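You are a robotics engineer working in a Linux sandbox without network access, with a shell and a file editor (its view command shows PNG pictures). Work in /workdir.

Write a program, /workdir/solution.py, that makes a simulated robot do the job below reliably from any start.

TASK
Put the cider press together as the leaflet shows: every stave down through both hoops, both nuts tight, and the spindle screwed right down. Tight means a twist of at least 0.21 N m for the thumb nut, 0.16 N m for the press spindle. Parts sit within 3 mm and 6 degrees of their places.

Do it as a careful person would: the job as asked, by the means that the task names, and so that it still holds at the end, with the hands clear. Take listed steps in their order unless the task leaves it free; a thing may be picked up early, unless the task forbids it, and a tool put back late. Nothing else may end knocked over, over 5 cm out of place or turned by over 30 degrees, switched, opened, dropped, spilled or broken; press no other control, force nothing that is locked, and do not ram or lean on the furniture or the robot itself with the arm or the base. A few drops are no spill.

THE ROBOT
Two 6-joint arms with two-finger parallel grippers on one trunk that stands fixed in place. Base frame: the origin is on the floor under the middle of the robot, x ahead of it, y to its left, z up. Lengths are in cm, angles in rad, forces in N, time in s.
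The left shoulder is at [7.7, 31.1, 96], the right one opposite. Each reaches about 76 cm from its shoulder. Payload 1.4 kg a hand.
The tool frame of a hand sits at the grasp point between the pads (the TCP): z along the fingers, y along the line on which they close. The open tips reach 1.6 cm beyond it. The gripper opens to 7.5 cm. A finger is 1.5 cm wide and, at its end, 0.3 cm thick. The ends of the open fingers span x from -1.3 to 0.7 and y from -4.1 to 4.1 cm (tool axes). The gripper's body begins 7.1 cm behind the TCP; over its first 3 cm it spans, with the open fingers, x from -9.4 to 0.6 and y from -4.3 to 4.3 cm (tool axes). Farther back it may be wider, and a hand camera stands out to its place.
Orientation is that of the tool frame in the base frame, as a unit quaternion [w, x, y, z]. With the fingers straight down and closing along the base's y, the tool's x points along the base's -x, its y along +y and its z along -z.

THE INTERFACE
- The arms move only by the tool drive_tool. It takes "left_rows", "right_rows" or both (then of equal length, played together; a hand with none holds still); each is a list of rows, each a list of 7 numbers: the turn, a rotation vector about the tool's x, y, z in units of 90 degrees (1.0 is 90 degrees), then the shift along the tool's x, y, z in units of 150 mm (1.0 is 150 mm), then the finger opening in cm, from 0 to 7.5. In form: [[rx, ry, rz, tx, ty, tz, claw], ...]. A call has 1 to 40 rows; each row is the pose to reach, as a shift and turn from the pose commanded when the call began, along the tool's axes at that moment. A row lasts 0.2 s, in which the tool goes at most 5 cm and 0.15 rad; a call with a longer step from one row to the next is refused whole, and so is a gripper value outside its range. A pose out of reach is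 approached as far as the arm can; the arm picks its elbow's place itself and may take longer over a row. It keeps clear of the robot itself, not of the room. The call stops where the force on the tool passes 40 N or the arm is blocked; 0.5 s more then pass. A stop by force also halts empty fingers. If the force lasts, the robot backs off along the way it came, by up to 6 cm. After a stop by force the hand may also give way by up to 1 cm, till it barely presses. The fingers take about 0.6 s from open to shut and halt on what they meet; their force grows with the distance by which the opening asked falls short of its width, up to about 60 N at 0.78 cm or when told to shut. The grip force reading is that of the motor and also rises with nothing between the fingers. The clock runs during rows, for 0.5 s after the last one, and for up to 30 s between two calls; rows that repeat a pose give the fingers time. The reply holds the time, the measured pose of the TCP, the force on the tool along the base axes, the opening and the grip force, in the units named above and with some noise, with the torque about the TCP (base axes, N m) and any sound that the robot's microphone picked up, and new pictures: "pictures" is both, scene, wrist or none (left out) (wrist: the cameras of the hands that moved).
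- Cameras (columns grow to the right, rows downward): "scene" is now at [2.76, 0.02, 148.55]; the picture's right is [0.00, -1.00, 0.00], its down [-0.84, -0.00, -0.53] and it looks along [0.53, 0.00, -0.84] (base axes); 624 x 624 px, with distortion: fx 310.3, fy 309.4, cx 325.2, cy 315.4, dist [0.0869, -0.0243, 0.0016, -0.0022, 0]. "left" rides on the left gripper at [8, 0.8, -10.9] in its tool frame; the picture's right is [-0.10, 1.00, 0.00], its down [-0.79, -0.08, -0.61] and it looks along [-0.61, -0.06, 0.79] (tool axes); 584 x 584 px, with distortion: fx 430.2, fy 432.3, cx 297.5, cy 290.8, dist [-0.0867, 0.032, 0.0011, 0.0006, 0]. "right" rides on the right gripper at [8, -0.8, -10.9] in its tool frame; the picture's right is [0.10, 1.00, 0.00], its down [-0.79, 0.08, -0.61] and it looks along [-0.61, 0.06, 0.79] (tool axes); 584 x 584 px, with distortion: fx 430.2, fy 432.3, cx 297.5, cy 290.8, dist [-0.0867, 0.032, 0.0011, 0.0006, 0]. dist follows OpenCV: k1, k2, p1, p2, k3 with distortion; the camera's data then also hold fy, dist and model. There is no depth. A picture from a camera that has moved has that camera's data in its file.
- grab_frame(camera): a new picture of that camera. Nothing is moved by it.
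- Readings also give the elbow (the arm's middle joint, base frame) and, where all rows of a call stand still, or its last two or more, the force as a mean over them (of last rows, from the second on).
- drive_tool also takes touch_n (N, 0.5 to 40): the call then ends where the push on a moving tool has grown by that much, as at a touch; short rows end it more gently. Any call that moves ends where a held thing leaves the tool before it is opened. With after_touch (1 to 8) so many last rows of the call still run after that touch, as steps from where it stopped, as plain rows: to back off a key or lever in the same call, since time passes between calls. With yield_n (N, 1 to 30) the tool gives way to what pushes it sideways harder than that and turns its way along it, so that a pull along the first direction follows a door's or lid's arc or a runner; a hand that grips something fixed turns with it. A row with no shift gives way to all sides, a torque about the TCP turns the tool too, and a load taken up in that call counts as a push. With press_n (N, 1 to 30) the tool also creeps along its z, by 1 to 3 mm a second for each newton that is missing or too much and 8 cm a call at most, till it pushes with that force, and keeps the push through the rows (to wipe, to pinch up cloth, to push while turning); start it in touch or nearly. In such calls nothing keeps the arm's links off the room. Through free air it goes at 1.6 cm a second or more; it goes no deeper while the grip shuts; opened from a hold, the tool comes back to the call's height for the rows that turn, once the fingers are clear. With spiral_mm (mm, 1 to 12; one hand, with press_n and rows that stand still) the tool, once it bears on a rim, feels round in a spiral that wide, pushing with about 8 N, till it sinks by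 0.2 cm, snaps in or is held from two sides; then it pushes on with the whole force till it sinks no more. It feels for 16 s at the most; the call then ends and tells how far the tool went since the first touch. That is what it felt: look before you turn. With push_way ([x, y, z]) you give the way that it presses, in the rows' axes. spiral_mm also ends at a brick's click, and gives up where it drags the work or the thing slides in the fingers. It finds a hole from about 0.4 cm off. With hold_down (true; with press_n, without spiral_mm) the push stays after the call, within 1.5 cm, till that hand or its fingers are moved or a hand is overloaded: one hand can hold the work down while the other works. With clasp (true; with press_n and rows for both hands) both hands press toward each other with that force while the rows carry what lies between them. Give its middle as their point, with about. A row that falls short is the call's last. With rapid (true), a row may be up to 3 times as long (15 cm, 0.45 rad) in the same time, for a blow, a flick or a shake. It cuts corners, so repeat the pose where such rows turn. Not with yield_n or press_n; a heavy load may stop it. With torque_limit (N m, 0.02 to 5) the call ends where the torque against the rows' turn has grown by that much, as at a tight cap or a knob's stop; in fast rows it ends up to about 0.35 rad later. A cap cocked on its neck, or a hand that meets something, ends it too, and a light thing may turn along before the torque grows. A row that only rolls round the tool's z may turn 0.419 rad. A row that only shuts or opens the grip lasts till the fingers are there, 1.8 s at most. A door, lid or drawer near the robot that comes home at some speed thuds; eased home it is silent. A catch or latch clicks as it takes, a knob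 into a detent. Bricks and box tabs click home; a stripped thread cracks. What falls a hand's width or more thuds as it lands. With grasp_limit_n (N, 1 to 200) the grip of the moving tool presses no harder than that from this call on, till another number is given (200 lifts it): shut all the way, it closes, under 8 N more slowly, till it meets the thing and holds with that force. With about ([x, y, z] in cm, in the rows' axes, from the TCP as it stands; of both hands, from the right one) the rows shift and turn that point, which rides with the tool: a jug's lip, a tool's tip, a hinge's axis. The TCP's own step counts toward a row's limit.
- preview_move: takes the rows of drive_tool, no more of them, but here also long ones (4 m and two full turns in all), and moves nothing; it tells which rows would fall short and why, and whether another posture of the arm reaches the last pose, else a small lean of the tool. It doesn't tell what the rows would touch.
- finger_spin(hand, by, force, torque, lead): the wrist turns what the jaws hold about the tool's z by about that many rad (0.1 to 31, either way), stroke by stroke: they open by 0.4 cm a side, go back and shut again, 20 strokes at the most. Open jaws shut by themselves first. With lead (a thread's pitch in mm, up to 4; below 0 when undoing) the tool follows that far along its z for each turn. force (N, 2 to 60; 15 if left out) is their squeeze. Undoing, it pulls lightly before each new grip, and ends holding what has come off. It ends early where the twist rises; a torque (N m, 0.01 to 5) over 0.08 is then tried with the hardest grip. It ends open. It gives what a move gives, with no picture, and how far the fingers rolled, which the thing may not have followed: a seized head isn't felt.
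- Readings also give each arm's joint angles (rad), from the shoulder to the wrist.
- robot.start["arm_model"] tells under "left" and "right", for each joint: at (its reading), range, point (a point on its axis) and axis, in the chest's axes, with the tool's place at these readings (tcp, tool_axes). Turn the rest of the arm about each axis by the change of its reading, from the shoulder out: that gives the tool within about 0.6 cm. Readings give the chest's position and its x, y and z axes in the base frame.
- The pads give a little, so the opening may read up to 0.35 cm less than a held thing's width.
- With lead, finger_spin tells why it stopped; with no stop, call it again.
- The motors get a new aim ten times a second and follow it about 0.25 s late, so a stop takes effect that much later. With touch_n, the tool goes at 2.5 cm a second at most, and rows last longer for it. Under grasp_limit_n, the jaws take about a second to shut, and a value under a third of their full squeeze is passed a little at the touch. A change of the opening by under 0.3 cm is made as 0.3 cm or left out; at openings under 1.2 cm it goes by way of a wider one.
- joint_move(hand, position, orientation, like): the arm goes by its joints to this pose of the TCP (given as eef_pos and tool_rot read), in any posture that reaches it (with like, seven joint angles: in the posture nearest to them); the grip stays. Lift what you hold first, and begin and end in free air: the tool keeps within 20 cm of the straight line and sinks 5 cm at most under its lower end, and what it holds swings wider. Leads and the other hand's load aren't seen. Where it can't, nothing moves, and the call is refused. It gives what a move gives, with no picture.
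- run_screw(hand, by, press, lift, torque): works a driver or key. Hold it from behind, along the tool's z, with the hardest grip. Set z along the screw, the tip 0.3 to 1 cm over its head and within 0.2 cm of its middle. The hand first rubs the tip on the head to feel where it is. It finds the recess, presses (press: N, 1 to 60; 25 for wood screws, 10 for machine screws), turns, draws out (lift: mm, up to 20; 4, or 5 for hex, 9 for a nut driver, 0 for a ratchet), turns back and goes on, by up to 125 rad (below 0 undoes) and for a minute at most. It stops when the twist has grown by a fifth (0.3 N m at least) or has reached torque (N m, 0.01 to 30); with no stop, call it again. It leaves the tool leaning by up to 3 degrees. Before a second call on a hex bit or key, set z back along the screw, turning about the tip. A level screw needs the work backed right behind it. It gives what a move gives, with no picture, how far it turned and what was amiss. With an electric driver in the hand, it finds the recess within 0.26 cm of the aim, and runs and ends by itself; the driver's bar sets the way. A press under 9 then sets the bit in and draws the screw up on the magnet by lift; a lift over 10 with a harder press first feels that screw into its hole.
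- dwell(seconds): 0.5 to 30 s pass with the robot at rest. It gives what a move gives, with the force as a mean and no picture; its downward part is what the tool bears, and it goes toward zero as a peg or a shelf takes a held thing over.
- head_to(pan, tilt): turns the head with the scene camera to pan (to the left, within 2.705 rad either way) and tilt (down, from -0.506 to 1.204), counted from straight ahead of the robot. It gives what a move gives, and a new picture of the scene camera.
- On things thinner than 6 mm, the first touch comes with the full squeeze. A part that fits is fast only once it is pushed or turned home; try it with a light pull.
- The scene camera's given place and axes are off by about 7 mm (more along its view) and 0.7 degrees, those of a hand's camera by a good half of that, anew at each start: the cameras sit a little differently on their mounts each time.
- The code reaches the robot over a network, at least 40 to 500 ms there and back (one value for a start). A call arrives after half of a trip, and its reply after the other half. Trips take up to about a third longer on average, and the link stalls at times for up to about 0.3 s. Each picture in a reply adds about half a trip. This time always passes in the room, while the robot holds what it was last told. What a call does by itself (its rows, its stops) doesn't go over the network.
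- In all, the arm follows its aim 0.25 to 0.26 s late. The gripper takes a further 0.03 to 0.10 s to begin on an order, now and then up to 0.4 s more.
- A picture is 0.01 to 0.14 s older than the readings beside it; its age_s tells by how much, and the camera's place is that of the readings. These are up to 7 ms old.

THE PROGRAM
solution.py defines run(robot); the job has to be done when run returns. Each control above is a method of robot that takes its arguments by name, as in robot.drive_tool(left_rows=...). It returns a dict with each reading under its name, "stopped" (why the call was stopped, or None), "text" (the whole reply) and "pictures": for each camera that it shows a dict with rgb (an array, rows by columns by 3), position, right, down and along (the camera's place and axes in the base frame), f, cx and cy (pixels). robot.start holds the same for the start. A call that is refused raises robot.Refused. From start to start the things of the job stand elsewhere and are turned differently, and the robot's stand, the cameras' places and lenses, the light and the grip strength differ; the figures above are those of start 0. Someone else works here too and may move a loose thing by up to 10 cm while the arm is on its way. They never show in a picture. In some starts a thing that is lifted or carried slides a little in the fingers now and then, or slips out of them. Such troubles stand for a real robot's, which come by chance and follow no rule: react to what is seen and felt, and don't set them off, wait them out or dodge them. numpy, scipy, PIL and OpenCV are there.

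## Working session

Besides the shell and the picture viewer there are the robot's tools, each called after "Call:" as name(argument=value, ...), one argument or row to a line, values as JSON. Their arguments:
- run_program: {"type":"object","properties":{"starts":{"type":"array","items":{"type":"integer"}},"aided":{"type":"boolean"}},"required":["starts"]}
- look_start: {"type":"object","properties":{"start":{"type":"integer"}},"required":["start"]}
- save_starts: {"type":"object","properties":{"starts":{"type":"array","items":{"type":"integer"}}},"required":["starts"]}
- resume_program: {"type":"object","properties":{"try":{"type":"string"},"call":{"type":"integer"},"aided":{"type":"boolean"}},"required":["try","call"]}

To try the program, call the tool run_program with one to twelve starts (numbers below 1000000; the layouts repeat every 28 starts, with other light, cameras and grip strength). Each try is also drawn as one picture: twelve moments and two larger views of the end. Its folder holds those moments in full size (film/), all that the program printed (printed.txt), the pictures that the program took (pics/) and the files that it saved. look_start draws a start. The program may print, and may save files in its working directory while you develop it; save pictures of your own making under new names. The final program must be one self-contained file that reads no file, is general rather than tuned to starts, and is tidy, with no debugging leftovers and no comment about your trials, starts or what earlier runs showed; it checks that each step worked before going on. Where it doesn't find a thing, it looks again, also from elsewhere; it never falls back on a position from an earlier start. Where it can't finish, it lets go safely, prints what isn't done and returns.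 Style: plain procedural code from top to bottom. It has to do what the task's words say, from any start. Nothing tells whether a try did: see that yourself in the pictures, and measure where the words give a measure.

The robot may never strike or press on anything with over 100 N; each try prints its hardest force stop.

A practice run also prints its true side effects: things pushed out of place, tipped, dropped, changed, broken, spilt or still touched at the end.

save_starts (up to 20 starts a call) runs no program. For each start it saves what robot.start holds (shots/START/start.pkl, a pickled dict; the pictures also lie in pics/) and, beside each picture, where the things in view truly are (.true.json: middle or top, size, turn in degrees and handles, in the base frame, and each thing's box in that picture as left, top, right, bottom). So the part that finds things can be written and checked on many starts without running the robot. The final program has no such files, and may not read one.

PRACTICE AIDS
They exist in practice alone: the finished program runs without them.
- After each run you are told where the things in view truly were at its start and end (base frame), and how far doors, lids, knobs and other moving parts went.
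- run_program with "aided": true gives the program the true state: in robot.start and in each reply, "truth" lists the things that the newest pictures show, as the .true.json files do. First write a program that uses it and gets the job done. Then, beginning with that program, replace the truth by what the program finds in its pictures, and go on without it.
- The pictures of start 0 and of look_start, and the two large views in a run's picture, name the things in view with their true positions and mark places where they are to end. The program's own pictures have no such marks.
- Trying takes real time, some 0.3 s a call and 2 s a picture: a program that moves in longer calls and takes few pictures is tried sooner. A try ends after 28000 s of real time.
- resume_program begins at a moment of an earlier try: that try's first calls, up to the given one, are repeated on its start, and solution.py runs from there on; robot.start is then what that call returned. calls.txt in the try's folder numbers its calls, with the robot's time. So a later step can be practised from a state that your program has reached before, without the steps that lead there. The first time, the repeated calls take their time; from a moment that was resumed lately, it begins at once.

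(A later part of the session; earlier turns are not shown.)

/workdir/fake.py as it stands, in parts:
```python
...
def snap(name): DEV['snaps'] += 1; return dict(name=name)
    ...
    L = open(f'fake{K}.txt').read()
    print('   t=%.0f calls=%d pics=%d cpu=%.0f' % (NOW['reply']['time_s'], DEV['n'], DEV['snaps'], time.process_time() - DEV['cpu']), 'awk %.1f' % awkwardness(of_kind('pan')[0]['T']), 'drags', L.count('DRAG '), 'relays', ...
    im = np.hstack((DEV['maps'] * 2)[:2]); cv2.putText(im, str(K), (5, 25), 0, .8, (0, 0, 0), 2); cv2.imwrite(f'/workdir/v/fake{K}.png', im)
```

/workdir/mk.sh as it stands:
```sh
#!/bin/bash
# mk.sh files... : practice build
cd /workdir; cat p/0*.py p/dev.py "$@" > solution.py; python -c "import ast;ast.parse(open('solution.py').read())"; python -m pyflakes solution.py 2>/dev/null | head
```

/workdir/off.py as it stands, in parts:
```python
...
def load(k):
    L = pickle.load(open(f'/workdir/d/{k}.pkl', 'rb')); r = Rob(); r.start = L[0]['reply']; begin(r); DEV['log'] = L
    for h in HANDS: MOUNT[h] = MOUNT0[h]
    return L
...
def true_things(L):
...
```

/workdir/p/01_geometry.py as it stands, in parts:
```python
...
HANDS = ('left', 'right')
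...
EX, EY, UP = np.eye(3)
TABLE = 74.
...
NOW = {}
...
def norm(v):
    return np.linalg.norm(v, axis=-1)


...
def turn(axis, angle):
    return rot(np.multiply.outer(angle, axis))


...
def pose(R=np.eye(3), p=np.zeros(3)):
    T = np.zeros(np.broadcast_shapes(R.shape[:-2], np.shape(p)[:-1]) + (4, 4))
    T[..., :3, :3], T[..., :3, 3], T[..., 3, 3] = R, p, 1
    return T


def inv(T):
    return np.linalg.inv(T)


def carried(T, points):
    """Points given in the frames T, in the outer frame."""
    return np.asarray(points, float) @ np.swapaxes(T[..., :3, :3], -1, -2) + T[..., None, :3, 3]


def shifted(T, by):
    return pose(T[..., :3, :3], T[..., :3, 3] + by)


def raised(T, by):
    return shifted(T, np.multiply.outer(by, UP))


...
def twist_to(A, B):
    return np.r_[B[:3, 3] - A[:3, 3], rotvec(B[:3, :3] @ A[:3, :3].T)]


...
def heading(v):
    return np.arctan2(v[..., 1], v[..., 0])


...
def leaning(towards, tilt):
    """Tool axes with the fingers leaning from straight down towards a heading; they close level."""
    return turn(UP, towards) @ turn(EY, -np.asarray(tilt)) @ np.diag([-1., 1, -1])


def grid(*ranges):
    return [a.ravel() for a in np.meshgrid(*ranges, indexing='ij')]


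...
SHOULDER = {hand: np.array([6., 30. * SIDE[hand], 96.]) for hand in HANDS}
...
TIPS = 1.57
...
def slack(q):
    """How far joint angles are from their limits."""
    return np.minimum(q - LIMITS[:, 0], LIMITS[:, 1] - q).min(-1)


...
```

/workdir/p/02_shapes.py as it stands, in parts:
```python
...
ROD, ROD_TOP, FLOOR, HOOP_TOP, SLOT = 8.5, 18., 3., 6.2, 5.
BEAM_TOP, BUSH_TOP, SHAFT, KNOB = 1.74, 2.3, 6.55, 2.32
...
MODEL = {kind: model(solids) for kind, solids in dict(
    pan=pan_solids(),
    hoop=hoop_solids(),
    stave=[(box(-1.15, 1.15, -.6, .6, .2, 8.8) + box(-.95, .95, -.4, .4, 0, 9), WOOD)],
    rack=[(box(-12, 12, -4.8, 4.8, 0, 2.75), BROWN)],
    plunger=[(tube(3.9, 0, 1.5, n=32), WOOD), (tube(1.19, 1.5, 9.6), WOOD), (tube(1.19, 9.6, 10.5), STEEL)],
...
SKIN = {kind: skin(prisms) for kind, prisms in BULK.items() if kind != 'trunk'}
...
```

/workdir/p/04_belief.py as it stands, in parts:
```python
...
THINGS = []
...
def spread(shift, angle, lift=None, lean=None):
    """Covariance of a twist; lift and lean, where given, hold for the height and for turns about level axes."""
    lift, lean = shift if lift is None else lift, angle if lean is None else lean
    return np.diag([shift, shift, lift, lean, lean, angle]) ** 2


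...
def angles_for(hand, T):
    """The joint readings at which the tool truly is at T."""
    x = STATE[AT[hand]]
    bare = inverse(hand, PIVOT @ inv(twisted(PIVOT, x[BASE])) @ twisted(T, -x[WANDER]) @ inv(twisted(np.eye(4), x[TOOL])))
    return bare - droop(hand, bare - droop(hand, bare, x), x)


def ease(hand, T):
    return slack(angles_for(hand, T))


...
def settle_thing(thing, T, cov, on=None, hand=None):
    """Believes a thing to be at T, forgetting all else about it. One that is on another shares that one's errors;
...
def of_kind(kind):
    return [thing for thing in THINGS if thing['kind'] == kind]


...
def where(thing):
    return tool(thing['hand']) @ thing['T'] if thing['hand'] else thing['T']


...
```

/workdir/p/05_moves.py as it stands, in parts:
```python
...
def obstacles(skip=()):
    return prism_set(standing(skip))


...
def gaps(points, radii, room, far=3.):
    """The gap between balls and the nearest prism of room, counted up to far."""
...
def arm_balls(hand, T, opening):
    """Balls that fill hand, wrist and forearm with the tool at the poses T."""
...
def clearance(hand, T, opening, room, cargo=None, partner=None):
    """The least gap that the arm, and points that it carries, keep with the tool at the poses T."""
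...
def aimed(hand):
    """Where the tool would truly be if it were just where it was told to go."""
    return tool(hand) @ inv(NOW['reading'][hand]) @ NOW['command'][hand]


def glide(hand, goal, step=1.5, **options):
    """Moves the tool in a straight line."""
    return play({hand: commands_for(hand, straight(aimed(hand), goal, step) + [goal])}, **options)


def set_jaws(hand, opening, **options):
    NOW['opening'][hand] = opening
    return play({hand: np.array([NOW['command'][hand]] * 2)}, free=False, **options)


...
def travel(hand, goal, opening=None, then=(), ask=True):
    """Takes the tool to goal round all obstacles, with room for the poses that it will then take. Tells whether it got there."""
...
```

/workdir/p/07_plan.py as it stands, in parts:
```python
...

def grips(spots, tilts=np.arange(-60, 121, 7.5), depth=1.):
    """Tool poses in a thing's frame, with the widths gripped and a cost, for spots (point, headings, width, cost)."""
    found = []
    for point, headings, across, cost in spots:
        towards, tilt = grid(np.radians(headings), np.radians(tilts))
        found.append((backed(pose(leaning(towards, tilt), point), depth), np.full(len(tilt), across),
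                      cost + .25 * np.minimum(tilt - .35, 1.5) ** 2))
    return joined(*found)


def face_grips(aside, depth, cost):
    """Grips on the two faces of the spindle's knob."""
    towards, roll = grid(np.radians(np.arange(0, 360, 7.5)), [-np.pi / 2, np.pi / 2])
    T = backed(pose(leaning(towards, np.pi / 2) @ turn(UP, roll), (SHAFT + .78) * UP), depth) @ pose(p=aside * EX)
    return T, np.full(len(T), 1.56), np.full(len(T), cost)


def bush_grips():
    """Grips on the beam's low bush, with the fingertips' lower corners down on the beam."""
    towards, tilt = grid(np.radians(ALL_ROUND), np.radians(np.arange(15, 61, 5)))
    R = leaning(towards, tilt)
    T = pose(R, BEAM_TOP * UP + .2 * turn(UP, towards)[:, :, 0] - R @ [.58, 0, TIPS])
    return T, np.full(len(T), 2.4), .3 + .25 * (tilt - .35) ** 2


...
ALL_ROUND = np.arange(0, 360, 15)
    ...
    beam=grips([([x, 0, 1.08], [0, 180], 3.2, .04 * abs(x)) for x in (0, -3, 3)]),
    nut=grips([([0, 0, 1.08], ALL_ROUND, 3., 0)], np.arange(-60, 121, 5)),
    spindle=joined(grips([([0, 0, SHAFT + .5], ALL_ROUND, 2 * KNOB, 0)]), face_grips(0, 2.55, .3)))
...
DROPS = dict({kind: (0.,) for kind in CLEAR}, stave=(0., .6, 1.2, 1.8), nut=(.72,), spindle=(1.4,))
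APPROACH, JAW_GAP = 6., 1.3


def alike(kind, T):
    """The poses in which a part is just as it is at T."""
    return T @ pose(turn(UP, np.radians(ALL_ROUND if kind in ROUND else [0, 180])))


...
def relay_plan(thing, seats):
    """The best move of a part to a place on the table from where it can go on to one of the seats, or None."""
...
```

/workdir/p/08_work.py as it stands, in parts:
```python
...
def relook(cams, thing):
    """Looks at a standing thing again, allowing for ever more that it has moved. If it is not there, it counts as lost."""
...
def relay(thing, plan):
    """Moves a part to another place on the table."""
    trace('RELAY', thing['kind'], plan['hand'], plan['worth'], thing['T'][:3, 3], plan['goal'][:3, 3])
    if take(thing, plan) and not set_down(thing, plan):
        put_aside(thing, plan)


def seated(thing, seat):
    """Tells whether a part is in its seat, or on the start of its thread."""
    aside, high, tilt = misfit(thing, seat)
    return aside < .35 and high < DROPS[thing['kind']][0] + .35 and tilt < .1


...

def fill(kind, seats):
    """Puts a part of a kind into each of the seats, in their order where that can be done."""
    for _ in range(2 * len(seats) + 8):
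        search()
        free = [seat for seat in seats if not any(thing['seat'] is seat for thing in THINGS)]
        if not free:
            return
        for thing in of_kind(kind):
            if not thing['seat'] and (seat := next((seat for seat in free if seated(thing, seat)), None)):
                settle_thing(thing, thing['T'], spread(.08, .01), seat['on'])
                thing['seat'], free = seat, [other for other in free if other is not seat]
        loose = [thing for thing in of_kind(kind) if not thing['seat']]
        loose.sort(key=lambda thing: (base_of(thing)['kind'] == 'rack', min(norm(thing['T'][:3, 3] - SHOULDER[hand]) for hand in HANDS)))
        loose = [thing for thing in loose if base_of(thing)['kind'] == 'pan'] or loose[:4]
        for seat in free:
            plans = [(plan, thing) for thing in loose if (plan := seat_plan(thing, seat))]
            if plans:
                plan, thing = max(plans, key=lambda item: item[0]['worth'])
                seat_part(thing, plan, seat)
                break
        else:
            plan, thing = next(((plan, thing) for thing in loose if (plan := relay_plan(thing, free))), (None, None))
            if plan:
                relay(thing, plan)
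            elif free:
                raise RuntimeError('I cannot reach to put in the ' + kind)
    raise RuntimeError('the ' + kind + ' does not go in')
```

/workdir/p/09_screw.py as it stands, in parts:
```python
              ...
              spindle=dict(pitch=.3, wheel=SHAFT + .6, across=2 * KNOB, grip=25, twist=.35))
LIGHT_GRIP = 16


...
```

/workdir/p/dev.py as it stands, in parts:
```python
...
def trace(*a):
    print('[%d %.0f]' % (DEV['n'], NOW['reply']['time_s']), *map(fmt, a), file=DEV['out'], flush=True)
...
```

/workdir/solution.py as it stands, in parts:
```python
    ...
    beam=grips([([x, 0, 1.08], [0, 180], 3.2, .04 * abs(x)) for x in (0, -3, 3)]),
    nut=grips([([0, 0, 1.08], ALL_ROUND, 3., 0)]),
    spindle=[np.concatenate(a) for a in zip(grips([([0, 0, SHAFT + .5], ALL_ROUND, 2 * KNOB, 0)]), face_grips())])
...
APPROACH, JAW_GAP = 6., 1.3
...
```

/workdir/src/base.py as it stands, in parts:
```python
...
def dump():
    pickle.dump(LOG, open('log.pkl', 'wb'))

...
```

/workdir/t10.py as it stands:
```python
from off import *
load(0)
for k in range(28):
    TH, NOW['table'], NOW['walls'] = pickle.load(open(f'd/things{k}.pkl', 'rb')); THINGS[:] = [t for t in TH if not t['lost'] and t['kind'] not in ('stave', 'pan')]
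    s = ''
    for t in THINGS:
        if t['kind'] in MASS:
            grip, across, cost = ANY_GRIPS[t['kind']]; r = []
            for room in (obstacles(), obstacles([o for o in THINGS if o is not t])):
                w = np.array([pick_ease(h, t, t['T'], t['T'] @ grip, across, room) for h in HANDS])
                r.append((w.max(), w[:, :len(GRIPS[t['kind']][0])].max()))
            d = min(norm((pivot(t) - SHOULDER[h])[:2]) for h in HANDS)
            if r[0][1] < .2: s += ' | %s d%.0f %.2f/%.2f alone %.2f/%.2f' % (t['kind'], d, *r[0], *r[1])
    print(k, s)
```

```bash
cd /workdir && cat > f/t.py <<'E'
import sys; sys.path.insert(0, '/workdir')
from off import *
load(0)
for k, kind, h in ((9, 'hoop', 'right'), (4, 'sleeve', 'right'), (14, 'spindle', 'right'), (14, 'nut', 'right'), (26, 'beam', 'left')):
    TH, NOW['table'], NOW['walls'] = pickle.load(open(f'd/things{k}.pkl', 'rb')); THINGS[:] = [t for t in TH if not t['lost'] and t['kind'] not in ('stave', 'pan')]
    t = max(of_kind(kind), key=lambda t: norm(t['T'][:3, 3] - SHOULDER[h])); grip, across, cost = ANY_GRIPS[kind]; T = t['T'] @ grip
    q = angles_for(h, T); e = slack(q); room = obstacles([o for o in THINGS if o is not t])
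    print(k, kind, t['T'][:3, 3], np.degrees(heading(t['T'][:3, 0])))
    ok = np.abs(T[:, 2, 1]) < .3
    gap = clearance(h, T, across + JAW_GAP, room)
    for i in list(np.argsort(-np.where(ok, e, -9))[:3]) + list(np.argsort(-np.where(ok & (gap > .17), e, -9))[:3]):
        P, r = arm_balls(h, T[i], across[i] + JAW_GAP); g = np.minimum(gaps(P, r, room), P[:, 2] - r - TABLE)
        print('  tilt %.0f ease %.2f gap %.2f' % (np.degrees(np.arccos(-T[i, 2, 2])), e[i], gap[i]), 'tcp', T[i, :3, 3], 'q', q[i], 'ball', g.argmin(), len(g), P[g.argmin()])
E
OMP_NUM_THREADS=1 python f/t.py
```

```text
9 hoop [77.11 -29.06 73.95] 69.72436792934715
  tilt 75 ease 0.73 gap -1.80 tcp [74.85 -24.50 79.59] q [0.03 1.22 1.15 -0.61 -0.24 -0.06] ball 96 105 [61.48 -29.07 74.20]
  tilt 82 ease 0.72 gap -3.74 tcp [75.94 -34.22 79.42] q [-0.07 1.28 1.15 -0.82 -0.03 -0.00] ball 96 105 [62.63 -34.47 72.26]
  tilt 82 ease 0.69 gap -3.72 tcp [74.82 -24.50 79.46] q [0.02 1.26 1.21 -0.84 -0.25 -0.03] ball 96 105 [62.24 -28.84 72.28]
  tilt 52 ease -0.01 gap 0.32 tcp [75.02 -24.45 79.94] q [0.05 1.40 0.41 0.34 -0.18 -0.14] ball 24 105 [74.79 -26.58 80.21]
  tilt 52 ease -0.20 gap 0.32 tcp [73.60 -25.20 79.94] q [-0.02 1.49 0.22 0.53 -0.47 -0.40] ball 24 105 [74.13 -27.43 80.21]
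  tilt 30 ease -0.22 gap 0.52 tcp [81.60 -26.70 80.16] q [-0.01 1.46 0.20 1.75 -0.43 -2.24] ball 6 105 [82.79 -25.15 79.59]
4 sleeve [77.85 -13.00 74.01] -0.3885878469544425
  tilt 90 ease 0.47 gap -5.99 tcp [76.88 -13.26 78.91] q [0.23 1.48 0.89 -0.88 -0.03 -0.00] ball 96 105 [65.28 -17.11 70.01]
  tilt 82 ease 0.46 gap -4.19 tcp [76.89 -13.25 79.04] q [0.23 1.41 0.88 -0.68 -0.03 -0.00] ball 96 105 [64.26 -17.37 71.81]
  tilt 82 ease 0.43 gap -5.39 tcp [76.89 -13.25 77.84] q [0.23 1.45 0.85 -0.69 -0.03 -0.00] ball 96 105 [64.26 -17.37 70.61]
  tilt 38 ease -0.22 gap 0.63 tcp [78.01 -12.42 77.20] q [0.39 1.58 0.20 1.76 0.51 -0.80] ball 1 105 [76.15 -12.44 75.81]
  tilt 23 ease -0.22 gap 0.63 tcp [78.22 -12.91 77.34] q [0.24 1.54 0.20 1.75 0.01 -0.02] ball 17 105 [77.43 -11.14 77.47]
  tilt 45 ease -0.22 gap 0.63 tcp [78.20 -13.62 79.62] q [0.04 1.57 0.20 1.75 -0.68 0.94] ball 0 105 [76.30 -13.90 78.30]
14 spindle [73.16 -0.49 76.30] 22.5886086486108
  tilt 83 ease 0.58 gap -6.59 tcp [73.64 -8.22 76.64] q [0.29 1.41 1.00 -0.80 -0.11 -0.01] ball 96 105 [61.71 -14.06 69.41]
  tilt 90 ease 0.56 gap -7.29 tcp [74.04 -8.06 77.61] q [0.29 1.47 0.98 -0.96 -0.11 -0.00] ball 96 105 [63.08 -13.49 68.71]
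  tilt 83 ease 0.55 gap -5.36 tcp [74.21 -7.99 77.87] q [0.29 1.40 0.97 -0.76 -0.10 -0.01] ball 96 105 [62.28 -13.82 70.64]
  tilt 40 ease -0.22 gap 0.65 tcp [76.29 -7.48 77.07] q [0.14 1.58 0.20 1.74 -0.57 1.28] ball 6 105 [73.16 -8.48 77.13]
  tilt 22 ease -0.22 gap 0.32 tcp [77.82 -6.48 77.75] q [0.33 1.53 0.20 1.76 0.03 -0.06] ball 3 105 [76.32 -5.39 76.61]
  tilt 33 ease -0.22 gap 0.65 tcp [76.27 -7.37 77.14] q [0.16 1.56 0.20 1.71 -0.45 1.32] ball 6 105 [73.17 -8.47 77.17]
14 nut [67.85 -67.62 74.00] 0.0020191592627664743
  tilt 85 ease 0.52 gap -8.64 tcp [66.99 -67.12 75.16] q [-0.55 1.49 0.94 -0.86 -0.03 -0.00] ball 96 105 [55.39 -61.35 67.36]
  tilt 80 ease 0.51 gap -7.40 tcp [67.00 -67.12 75.25] q [-0.55 1.45 0.93 -0.72 -0.03 -0.01] ball 96 105 [54.85 -61.04 68.60]
  tilt 90 ease 0.49 gap -9.82 tcp [66.98 -67.12 75.08] q [-0.55 1.55 0.91 -0.98 -0.03 0.00] ball 96 105 [56.02 -61.71 66.18]
  tilt 30 ease -0.22 gap 0.33 tcp [67.98 -68.10 75.94] q [-0.65 1.57 0.20 1.75 -0.31 0.59] ball 0 105 [65.66 -68.38 74.49]
  tilt 30 ease -0.22 gap 0.33 tcp [68.33 -67.49 75.94] q [-0.43 1.57 0.20 1.74 0.33 -0.63] ball 0 105 [68.61 -69.80 74.49]
  tilt 35 ease -0.22 gap 0.32 tcp [67.85 -68.19 75.89] q [-0.69 1.59 0.20 1.73 -0.46 0.78] ball 0 105 [65.54 -67.74 74.48]
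26 beam [65.58 68.25 73.98] 89.55427767804032
  tilt 60 ease 0.34 gap -0.59 tcp [64.82 67.82 77.01] q [0.58 1.34 0.76 -0.09 0.06 0.03] ball 96 105 [51.37 61.11 75.41]
  tilt 60 ease 0.29 gap -0.58 tcp [64.96 67.64 77.01] q [0.52 1.36 0.71 -0.05 -0.22 -0.13] ball 96 105 [53.70 57.67 75.42]
  tilt 60 ease 0.21 gap -0.60 tcp [64.74 68.03 77.01] q [0.64 1.40 0.63 0.01 0.33 0.20] ball 96 105 [50.00 65.03 75.40]
  tilt 55 ease 0.09 gap 0.22 tcp [64.93 67.88 77.10] q [0.58 1.43 0.51 0.16 0.06 0.04] ball 2 105 [66.70 66.57 75.91]
  tilt 55 ease -0.01 gap 0.22 tcp [65.04 67.72 77.10] q [0.53 1.47 0.41 0.22 -0.20 -0.15] ball 3 105 [64.28 69.78 75.90]
  tilt 30 ease -0.22 gap 0.31 tcp [65.61 71.75 75.92] q [0.73 1.57 0.20 1.70 0.38 -0.76] ball 1 105 [63.20 71.44 74.47]
```

```bash
cd /workdir && python - <<'E'
s=open('p/07_plan.py').read()
s=s.replace("def grips(spots, tilts=np.arange(-60, 121, 7.5), depth=1.):","def grips(spots, tilts=np.r_[-60:45:7.5, 45:70:2.5, 75:121:7.5], depth=1.):")
s=s.replace("np.radians(np.arange(0, 360, 7.5)), [-np.pi / 2","np.radians(np.arange(0, 360, 3)), [-np.pi / 2")
s=s.replace("np.radians(np.arange(15, 61, 5)))","np.radians(np.r_[15:45:5, 45:60:2.5]))")
s=s.replace("nut=grips([([0, 0, 1.08], ALL_ROUND, 3., 0)], np.arange(-60, 121, 5)),","nut=grips([([0, 0, 1.08], ALL_ROUND, 3., 0)]),")
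s=s.replace('''

def alike(kind, T):''','''# Holes into which a fingertip can hook.
HOLES = dict(nut=[[0, 0, .8]], beam=[[0, 0, BUSH_TOP]], hoop=SLOT * turn(UP, np.arange(10) * np.pi / 5)[:, 0])


def alike(kind, T):''')
s=s.replace("APPROACH, JAW_GAP = 6., 1.3\n# Holes","APPROACH, JAW_GAP = 6., 1.3\n# Holes")
s+='''

def hook_plan(thing):
    """The best hand, pose over a hole of a far part, and way for drawing that part nearer, or None."""
    kind, room, plans = thing['kind'], obstacles([thing]), []
    top = carried(thing['T'], MODEL[kind]['points'])[:, 2].max()
    for hand in HANDS:
        for hole in carried(thing['T'], HOLES[kind]) if kind in HOLES else []:
            towards, tilt, roll = grid(heading(hole - SHOULDER[hand]) + np.linspace(-.6, .6, 7), np.arange(.6, 1.2, .05), [-.8, 0, .8])
            R, ways = leaning(towards, tilt) @ turn(UP, roll), -5 * turn(UP, towards)[:, :, 0]
            corner = np.c_[-np.sign(R[:, 2, :2].round(3)) * [.58, .3], np.full(len(R), TIPS)]
            tools = pose(R, [*hole[:2], top] - np.einsum('nij,nj->ni', R, corner))
            poses = np.array([raised(tools, 2.), tools, shifted(tools, ways / 2), shifted(tools, ways)])
            drawn_to = carried(thing['T'], SKIN[kind]) + ways[:, None]
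            worth = np.min([ease(hand, poses).min(0) - .04, (clearance(hand, poses, 0., room).min(0) - .6) / 3,
                            gaps(drawn_to, 0., room).min(1) - .5], 0)
            plans.append(dict(worth=worth.max(), hand=hand, over=inv(thing['T']) @ tools[worth.argmax()], way=ways[worth.argmax()]))
    return max((plan for plan in plans if plan['worth'] > 0), key=lambda plan: plan['worth'], default=None)
'''
open('p/07_plan.py','w').write(s)
s=open('p/08_work.py').read()
s=s.replace('''def seated(thing, seat):''','''def fetch(thing, plan):
    """Hooks a fingertip into a part that is too far away to be gripped, and draws it nearer."""
    hand, planned = plan['hand'], thing['T']
    trace('FETCH', thing['kind'], hand, plan['worth'], plan['way'])
    if travel(hand, raised(planned @ plan['over'], 2.), 1.5) and relook([snap(hand)], thing) and norm(twist_to(planned, thing['T'])[:3]) < .6:
        set_jaws(hand, 0., grasp_limit_n=LIGHT_GRIP)
        glide(hand, raised(thing['T'] @ plan['over'], -.6), .5, free=False)
        glide(hand, shifted(aimed(hand), plan['way']), .5, free=False)
        glide(hand, raised(aimed(hand), 2.5), .5)
        settle_thing(thing, shifted(thing['T'], plan['way']), spread(1., .2, 0, 0))
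        set_jaws(hand, 5.)
        relook([snap(hand)], thing)


def seated(thing, seat):''')
s=s.replace('''            plan, thing = next(((plan, thing) for thing in loose if (plan := relay_plan(thing, free))), (None, None))
            if plan:
                relay(thing, plan)
            elif free:
                raise RuntimeError('I cannot reach to put in the ' + kind)
''','''            if free:
                bring_nearer(loose, free)
''')
s=s.replace('''def fill(kind, seats):''','''def bring_nearer(loose, seats):
    """Moves one of some parts, none of which can be taken straight to a seat."""
    for thing in loose:
        if plan := relay_plan(thing, seats):
            return relay(thing, plan)
    for thing in loose:
        if plan := hook_plan(thing):
            return fetch(thing, plan)
    raise RuntimeError('I cannot reach to put in the ' + loose[0]['kind'])


def fill(kind, seats):''')
open('p/08_work.py','w').write(s)
s=open('p/09_screw.py').read()
s=s.replace("LIGHT_GRIP = 16\n","")
open('p/09_screw.py','w').write(s)
s=open('p/07_plan.py').read()
s=s.replace("APPROACH, JAW_GAP = 6., 1.3\n","APPROACH, JAW_GAP, LIGHT_GRIP = 6., 1.3, 16\n")
open('p/07_plan.py','w').write(s)
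E
sed -n 55,75p p/07_plan.py; OMP_NUM_THREADS=1 python t10.py | grep -v '^[0-9]* $'; export OMP_NUM_THREADS=1; (python fake.py 0 2 4 6 8 10 12 14 > f/a.txt 2>&1 &) ; (python fake.py 1 3 5 7 9 13 15 > f/b.txt 2>&1 &); sleep 500; cat f/a.txt f/b.txt
```

```text
                         np.arange(22.5, 165, 7.5), .8)))
TURNED_OVER = {kind: pose(turn(EX, np.pi), height * UP) for kind, height in dict(stave=9, sleeve=5.6).items()}
# How far above its seat a part clears the press, and how far above it the close fit begins.
CLEAR = dict(hoop=9.4, stave=9., plunger=9., sleeve=8.8, beam=3.2, nut=1.4, spindle=3.6)
ENTRY = dict(CLEAR, stave=6.2, plunger=6.2)
# The heights above its seat at which a part may be let go.
DROPS = dict({kind: (0.,) for kind in CLEAR}, stave=(0., .6, 1.2, 1.8), nut=(.72,), spindle=(1.4,))
APPROACH, JAW_GAP, LIGHT_GRIP = 6., 1.3, 16
# Holes into which a fingertip can hook.
HOLES = dict(nut=[[0, 0, .8]], beam=[[0, 0, BUSH_TOP]], hoop=SLOT * turn(UP, np.arange(10) * np.pi / 5)[:, 0])


def alike(kind, T):
    """The poses in which a part is just as it is at T."""
    return T @ pose(turn(UP, np.radians(ALL_ROUND if kind in ROUND else [0, 180])))


def upright(T):
    return T[2, 2] > .95


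0  | beam d64 0.30/-0.26 alone 0.30/-0.26
1  | beam d67 0.30/-0.26 alone 0.30/-0.26
3  | spindle d61 0.35/-0.26 alone 0.35/0.27
4  | beam d66 0.30/-0.26 alone 0.30/-0.26 | spindle d65 -0.00/-0.00 alone 0.35/0.35 | sleeve d74 -0.01/-0.01 alone 0.10/0.10
7  | spindle d70 0.35/-0.26 alone 0.35/-0.26
8  | spindle d64 0.35/-0.26 alone 0.35/-0.26
9  | hoop d71 -0.01/-0.05 alone -0.01/-0.05 | beam d57 0.32/-0.26 alone 0.32/-0.26
10  | beam d66 0.30/-0.04 alone 0.30/-0.04
11  | beam d68 0.30/-0.02 alone 0.32/0.20
14  | beam d62 0.30/-0.26 alone 0.30/-0.26 | spindle d73 -0.02/-0.03 alone -0.02/-0.03 | nut d72 -0.00/-0.00 alone -0.00/-0.00
16  | beam d69 0.30/-0.03 alone 0.30/-0.03
17  | beam d63 0.30/-0.18 alone 0.32/-0.18 | sleeve d69 -0.00/-0.00 alone 0.35/0.35
18  | beam d68 0.32/0.12 alone 0.32/0.12
21  | beam d70 0.29/-0.26 alone 0.29/-0.26
24  | beam d53 0.32/-0.04 alone 0.32/-0.04
25  | beam d67 0.30/-0.26 alone 0.30/-0.26
26  | beam d71 0.09/-0.26 alone 0.09/-0.26
Traceback (most recent call last):
  File "/workdir/fake.py", line 45, in <module>
    try: run(Fake(K))
         ~~~^^^^^^^^^
  File "<string>", line 2098, in run
  File "<string>", line 2074, in assemble
  File "<string>", line 1786, in fill
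  File "<string>", line 1761, in bring_nearer
IndexError: list index out of range
0    t=553 calls=204 pics=129 cpu=55 awk 6.2 drags 3 relays ['plunger', 'spindle'] minworth 0.58 drops ['1.2'] strokes [] reach 0
2 The press is put together.
   t=1082 calls=371 pics=201 cpu=75 awk 2.9 drags 3 relays ['beam', 'sleeve'] minworth 0.59 drops ['1.2'] strokes ['150', '190', '150', '140'] reach 0
Traceback (most recent call last):
  File "/workdir/fake.py", line 45, in <module>
    try: run(Fake(K))
         ~~~^^^^^^^^^
  File "<string>", line 2098, in run
  File "<string>", line 2074, in assemble
  File "<string>", line 1786, in fill
  File "<string>", line 1761, in bring_nearer
IndexError: list index out of range
4    t=407 calls=150 pics=103 cpu=52 awk 6.2 drags 2 relays [] minworth 0.58 drops ['1.2', '0.6', '1.2'] strokes [] reach 0
6 The press is put together.
   t=1091 calls=378 pics=205 cpu=83 awk 7.5 drags 3 relays ['plunger', 'spindle', 'nut'] minworth 0.56 drops ['1.8', '1.8', '0.6', '1.2'] strokes ['150', '160', '150', '130'] reach 0
8 The press is put together.
   t=1147 calls=384 pics=203 cpu=68 awk 3.7 drags 4 relays ['plunger', 'spindle'] minworth 0.40 drops ['1.2'] strokes ['180', '140', '200', '140'] reach 0
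10 The press is put together.
   t=1134 calls=394 pics=210 cpu=127 awk 9.0 drags 3 relays ['plunger', 'spindle', 'sleeve', 'nut'] minworth 0.46 drops ['1.8', '1.8', '1.8'] strokes ['170', '140', '190', '140'] reach 0
12 The press is put together.
   t=944 calls=333 pics=191 cpu=27 awk 4.9 drags 0 relays ['spindle'] minworth 0.60 drops ['1.8'] strokes ['140', '200', '140', '160'] reach 0
1 The press is put together.
   t=1042 calls=377 pics=200 cpu=35 awk 6.5 drags 1 relays ['beam'] minworth 0.31 drops ['1.2'] strokes ['200', '70', '200', '120'] reach 0
3 The press is put together.
   t=997 calls=343 pics=195 cpu=35 awk 0.0 drags 1 relays ['spindle'] minworth 0.60 drops ['1.2'] strokes ['200', '120', '200', '150'] reach 0
5 The press is put together.
   t=1010 calls=342 pics=195 cpu=47 awk 0.0 drags 2 relays ['plunger'] minworth 0.60 drops ['1.8'] strokes ['200', '200', '200', '150'] reach 0
7 Stopped: I cannot reach to put in the spindle
Not done: spindle not in place, spindle not tight
   t=869 calls=334 pics=183 cpu=58 awk 7.6 drags 2 relays ['stave'] minworth 0.58 drops ['1.2', '0.6', '1.8', '1.2'] strokes ['60', '200', '60'] reach 0
9 The press is put together.
   t=1109 calls=389 pics=207 cpu=101 awk 3.8 drags 3 relays ['beam', 'plunger', 'sleeve'] minworth 0.60 drops ['1.2'] strokes ['130', '180', '130', '140'] reach 0
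13 The press is put together.
   t=976 calls=344 pics=195 cpu=46 awk 0.0 drags 1 relays ['plunger'] minworth 0.68 drops ['0.6'] strokes ['200', '120', '200', '150'] reach 0
15 The press is put together.
   t=1020 calls=370 pics=195 cpu=49 awk 10.6 drags 1 relays [] minworth 0.36 drops ['0.6', '0.6'] strokes ['70', '190', '70', '120'] reach 0
```

```bash
cd /workdir
cat > f/t.py <<'E'
import sys; sys.path.insert(0, '/workdir')
from off import *
for k in range(28):
    L = load(k); TH, table, walls = pickle.load(open(f'd/things{k}.pkl', 'rb')); truth = true_things(L)
    off = [t for t in TH if t['kind'] == 'pan'][0]['T'][:3, 3] - [T for kk, T, _ in truth if kk == 'pan'][0][:3, 3]
    for t in TH:
        if t['lost']:
            c = [T for kk, T, _ in truth if kk == t['kind'] and all(o['lost'] or o['kind'] != kk or norm(o['T'][:2, 3] - T[:2, 3] - off[:2]) > 3 for o in TH)]
            print(k, t['kind'], [T[:3, 3] for T in c])
            if c: t.update(T=pose(p=[*(c[0][:2, 3] + off[:2]), 74]), lost=False)
    pickle.dump((TH, table, walls), open(f'd/things{k}.pkl', 'wb'))
E
export OMP_NUM_THREADS=1; python f/t.py; cat f/a.txt | tail -3; sed -i "s/'drags', L.count('DRAG '),/'drags', L.count('DRAG '), 'fetch', L.count('FETCH'),/" fake.py; ./mk.sh; (python fake.py 0 4 11 16 17 18 19 20 21 22 23 24 25 26 27 > f/a.txt 2>&1 &)
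```

```text
0 sleeve [array([62.30, -24.00, 74.00])]
4 plunger [array([44.90, -11.30, 73.95])]
11 sleeve [array([16.30, -70.70, 74.00]), array([4.80, -64.00, 74.00])]
11 sleeve [array([4.80, -64.00, 74.00])]
11 nut [array([11.20, -54.90, 74.00]), array([4.30, -51.30, 74.00])]
11 nut [array([4.30, -51.30, 74.00])]
   t=1134 calls=394 pics=210 cpu=127 awk 9.0 drags 3 relays ['plunger', 'spindle', 'sleeve', 'nut'] minworth 0.46 drops ['1.8', '1.8', '1.8'] strokes ['170', '140', '190', '140'] reach 0
12 The press is put together.
   t=944 calls=333 pics=191 cpu=27 awk 4.9 drags 0 relays ['spindle'] minworth 0.60 drops ['1.8'] strokes ['140', '200', '140', '160'] reach 0
```

Call:
run_program(
  starts=[1,3,12,2],
  aided=true,
)

```text
start 1: the program ran to its end; ended at 400 s after 132 calls; force stops 0; side effects: none; picture: runs/022_start1/film.png
truly, at the start (base frame, cm): press pan middle [54.4, 4.3, 83.0], turned 176.0 degrees; hoop frame middle [69.4, -21.5, 77.1], turned -83.0 degrees; stave middle [49.2, 44.0, 79.1], turned -92.0 degrees; stave middle [49.0, 39.4, 79.1], turned -92.0 degrees; stave middle [48.9, 34.8, 79.1], turned -92.0 degrees; stave middle [48.8, 30.2, 79.1], turned -92.0 degrees; stave middle [48.6, 25.6, 79.1], turned -92.0 degrees; stave middle [54.4, 43.9, 79.1], turned -92.0 degrees; stave middle [54.2, 39.3, 79.1], turned -92.0 degrees; stave middle [54.1, 34.7, 79.1], turned -92.0 degrees; stave middle [54.0, 30.1, 79.1], turned -92.0 degrees; stave middle [53.8, 25.5, 79.1], turned -92.0 degrees; wooden plunger middle [44.9, -36.3, 79.2], turned 137.0 degrees; crossbeam middle [72.2, 43.3, 75.1], turned 80.0 degrees; spacer sleeve middle [72.1, -1.1, 76.8], turned 12.0 degrees; spacer sleeve middle [58.4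, -15.6, 76.8], turned 165.0 degrees
truly, at the end (base frame, cm): press pan middle [49.4, 4.9, 83.0], turned -163.0 degrees; stave middle [49.2, 44.0, 79.1], turned -92.0 degrees; stave middle [49.0, 39.4, 79.1], turned -92.0 degrees; stave middle [48.9, 34.8, 79.1], turned -92.0 degrees; stave middle [48.8, 30.2, 79.1], turned -92.0 degrees; stave middle [48.6, 25.6, 79.1], turned -92.0 degrees; stave middle [54.4, 43.9, 79.1], turned -92.0 degrees; stave middle [54.2, 39.3, 79.1], turned -92.0 degrees; stave middle [54.1, 34.7, 79.1], turned -92.0 degrees; stave middle [54.0, 30.1, 79.1], turned -92.0 degrees; stave middle [53.8, 25.5, 79.1], turned -92.0 degrees; wooden plunger middle [44.9, -36.3, 79.2], turned 137.0 degrees; crossbeam middle [72.2, 43.3, 75.1], turned 80.0 degrees; spacer sleeve middle [72.1, -1.1, 76.8], turned 12.0 degrees; spacer sleeve middle [58.4, -15.6, 76.8], turned 165.0 degrees; thumb nut middle [50.6, -21.1, 74.8], turned -22.0 degrees
Stopped: I cannot find the hoop
Not done: stave not in place, stave not in place, stave not in place, stave not in place, stave not in place, stave not in place, stave not in place, stave not in place, stave not in place, stave not in place, hoop not in place, beam not in place, plunger not in place, spindle not in place, sleeve not in place, sleeve not in place, nut not in place, nut not in place, spindle not tight, nut not tight, nut not tight

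start 3: the program ran to its end; ended at 1452 s after 723 calls; force stops 0; side effects: none; picture: runs/022_start3/film.png
truly, at the start (base frame, cm): press pan middle [55.1, 0.4, 83.0], turned -173.0 degrees; hoop frame middle [63.2, -27.6, 77.1], turned 93.0 degrees; stave middle [39.7, 44.1, 79.1], turned -95.0 degrees; stave middle [39.3, 39.5, 79.1], turned -95.0 degrees; stave middle [38.9, 34.9, 79.1], turned -95.0 degrees; stave middle [38.5, 30.4, 79.1], turned -95.0 degrees; stave middle [38.0, 25.8, 79.1], turned -95.0 degrees; stave middle [44.9, 43.6, 79.1], turned -95.0 degrees; stave middle [44.5, 39.0, 79.1], turned -95.0 degrees; stave middle [44.1, 34.5, 79.1], turned -95.0 degrees; stave middle [43.6, 29.9, 79.1], turned -95.0 degrees; stave middle [43.2, 25.3, 79.1], turned -95.0 degrees; wooden plunger middle [41.0, -32.1, 79.2], turned 77.0 degrees; crossbeam middle [53.0, 23.1, 75.1], turned -79.0 degrees; spacer sleeve middle [53.2, -33.4, 76.8], turned -95.0 degrees; spacer sleeve middle [33.6, -22.9, 76.8], turned 154.0 degrees
truly, at the end (base frame, cm): press pan middle [45.4, 3.4, 83.0], turned -177.0 degrees; hoop frame middle [45.5, 2.0, 80.1], turned -177.0 degrees; stave middle [40.6, 1.8, 81.5], turned 93.0 degrees; stave middle [50.5, 2.3, 81.5], turned 93.0 degrees; stave middle [49.8, -0.6, 81.5], turned -123.0 degrees; stave middle [47.3, -2.6, 81.5], turned -159.0 degrees; stave middle [41.3, 4.8, 81.5], turned -123.0 degrees; stave middle [46.8, 6.9, 81.5], turned 165.0 degrees; stave middle [41.7, -1.2, 81.5], turned 129.0 degrees; stave middle [49.4, 5.2, 81.5], turned 129.0 degrees; stave middle [44.3, -2.7, 81.5], turned 165.0 degrees; stave middle [43.7, 6.7, 81.5], turned 21.0 degrees; wooden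 plunger middle [45.5, 2.0, 82.2], turned 111.0 degrees; crossbeam middle [45.5, 2.0, 89.9], turned 2.0 degrees; spacer sleeve middle [37.0, 1.6, 86.0], turned -2.0 degrees; spacer sleeve middle [54.0, 2.4, 86.0], turned -157.0 degrees
The press is put together.

start 12: the program ran to its end; ended at 734 s after 179 calls; force stops 0; side effects: cp frame on the floor; picture: runs/022_start12/film.png
truly, at the start (base frame, cm): press pan middle [47.6, 22.0, 83.0], turned -179.0 degrees; hoop frame middle [65.5, -11.2, 77.1], turned 100.0 degrees; stave middle [39.9, 55.6, 79.1], turned -90.0 degrees; stave middle [39.8, 51.0, 79.1], turned -90.0 degrees; stave middle [39.8, 46.4, 79.1], turned -90.0 degrees; stave middle [39.8, 41.8, 79.1], turned -90.0 degrees; stave middle [39.7, 37.2, 79.1], turned -90.0 degrees; stave middle [45.1, 55.6, 79.1], turned -90.0 degrees; stave middle [45.0, 51.0, 79.1], turned -90.0 degrees; stave middle [45.0, 46.4, 79.1], turned -90.0 degrees; stave middle [45.0, 41.8, 79.1], turned -90.0 degrees; stave middle [44.9, 37.2, 79.1], turned -90.0 degrees; wooden plunger middle [49.8, 5.5, 79.2], turned 16.0 degrees; crossbeam middle [65.6, 52.0, 75.1], turned -152.0 degrees; spacer sleeve middle [38.3, -24.7, 76.8], turned -22.0 degrees; spacer sleeve middle [52.5, -6.5, 76.8], turned -39.0 degrees
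truly, at the end (base frame, cm): press pan middle [40.8, 17.4, 83.0], turned -160.0 degrees; stave middle [39.9, 55.6, 79.1], turned -90.0 degrees; stave middle [39.8, 51.0, 79.1], turned -90.0 degrees; stave middle [39.8, 46.4, 79.1], turned -90.0 degrees; stave middle [39.8, 41.8, 79.1], turned -90.0 degrees; stave middle [39.7, 37.2, 79.1], turned -90.0 degrees; stave middle [45.1, 55.6, 79.1], turned -90.0 degrees; stave middle [45.0, 51.0, 79.1], turned -90.0 degrees; stave middle [45.0, 46.4, 79.1], turned -90.0 degrees; stave middle [45.0, 41.8, 79.1], turned -90.0 degrees; stave middle [44.9, 37.2, 79.1], turned -90.0 degrees; wooden plunger middle [35.9, -3.3, 79.2], turned -110.0 degrees; crossbeam middle [65.6, 52.0, 75.1], turned -152.0 degrees; spacer sleeve middle [38.3, -24.7, 76.8], turned -22.0 degrees; spacer sleeve middle [52.5, -6.5, 76.8], turned -39.0 degrees; thumb nut middle [41.8, -18.9, 74.8], turned 156.0 degrees
Stopped: I cannot find the hoop
Not done: stave not in place, stave not in place, stave not in place, stave not in place, stave not in place, stave not in place, stave not in place, stave not in place, stave not in place, stave not in place, hoop not in place, beam not in place, plunger not in place, spindle not in place, sleeve not in place, sleeve not in place, nut not in place, nut not in place, spindle not tight, nut not tight, nut not tight

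start 2: the program ran to its end; ended at 382 s after 124 calls; force stops 0; side effects: none; picture: runs/022_start2/film.png
truly, at the start (base frame, cm): press pan middle [63.2, -1.1, 83.0], turned -100.0 degrees; hoop frame middle [70.1, -30.7, 77.1], turned 134.0 degrees; stave middle [43.4, 39.4, 79.1], turned -89.0 degrees; stave middle [43.5, 34.8, 79.1], turned -89.0 degrees; stave middle [43.6, 30.2, 79.1], turned -89.0 degrees; stave middle [43.7, 25.6, 79.1], turned -89.0 degrees; stave middle [43.9, 21.0, 79.1], turned -89.0 degrees; stave middle [48.6, 39.6, 79.1], turned -89.0 degrees; stave middle [48.7, 35.0, 79.1], turned -89.0 degrees; stave middle [48.8, 30.4, 79.1], turned -89.0 degrees; stave middle [48.9, 25.8, 79.1], turned -89.0 degrees; stave middle [49.0, 21.2, 79.1], turned -89.0 degrees; wooden plunger middle [44.6, -44.7, 79.2], turned 18.0 degrees; crossbeam middle [62.6, 26.2, 75.1], turned -78.0 degrees; spacer sleeve middle [54.6, -17.6, 76.8], turned -55.0 degrees; spacer sleeve middle [49.2, -13.7, 76.8], turned -81.0 degrees
truly, at the end (base frame, cm): press pan middle [46.9, 0.4, 83.0], turned -169.0 degrees; hoop frame middle [39.1, -15.6, 79.3], turned -136.0 degrees; stave middle [43.4, 39.4, 79.1], turned -89.0 degrees; stave middle [43.5, 34.8, 79.1], turned -89.0 degrees; stave middle [43.6, 30.2, 79.1], turned -89.0 degrees; stave middle [43.7, 25.6, 79.1], turned -89.0 degrees; stave middle [43.9, 21.0, 79.1], turned -89.0 degrees; stave middle [48.6, 39.6, 79.1], turned -89.0 degrees; stave middle [48.7, 35.0, 79.1], turned -89.0 degrees; stave middle [48.8, 30.4, 79.1], turned -89.0 degrees; stave middle [48.9, 25.8, 79.1], turned -89.0 degrees; stave middle [49.0, 21.2, 79.1], turned -89.0 degrees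; wooden plunger middle [44.6, -44.7, 79.2], turned 18.0 degrees; crossbeam middle [60.2, 48.9, 75.1], turned -13.0 degrees; spacer sleeve middle [54.6, -17.6, 76.8], turned -55.0 degrees; spacer sleeve middle [49.2, -13.7, 76.8], turned -81.0 degrees
Stopped: I cannot find the hoop
Not done: stave not in place, stave not in place, stave not in place, stave not in place, stave not in place, stave not in place, stave not in place, stave not in place, stave not in place, stave not in place, hoop not in place, beam not in place, plunger not in place, spindle not in place, sleeve not in place, sleeve not in place, nut not in place, nut not in place, spindle not tight, nut not tight, nut not tight
```

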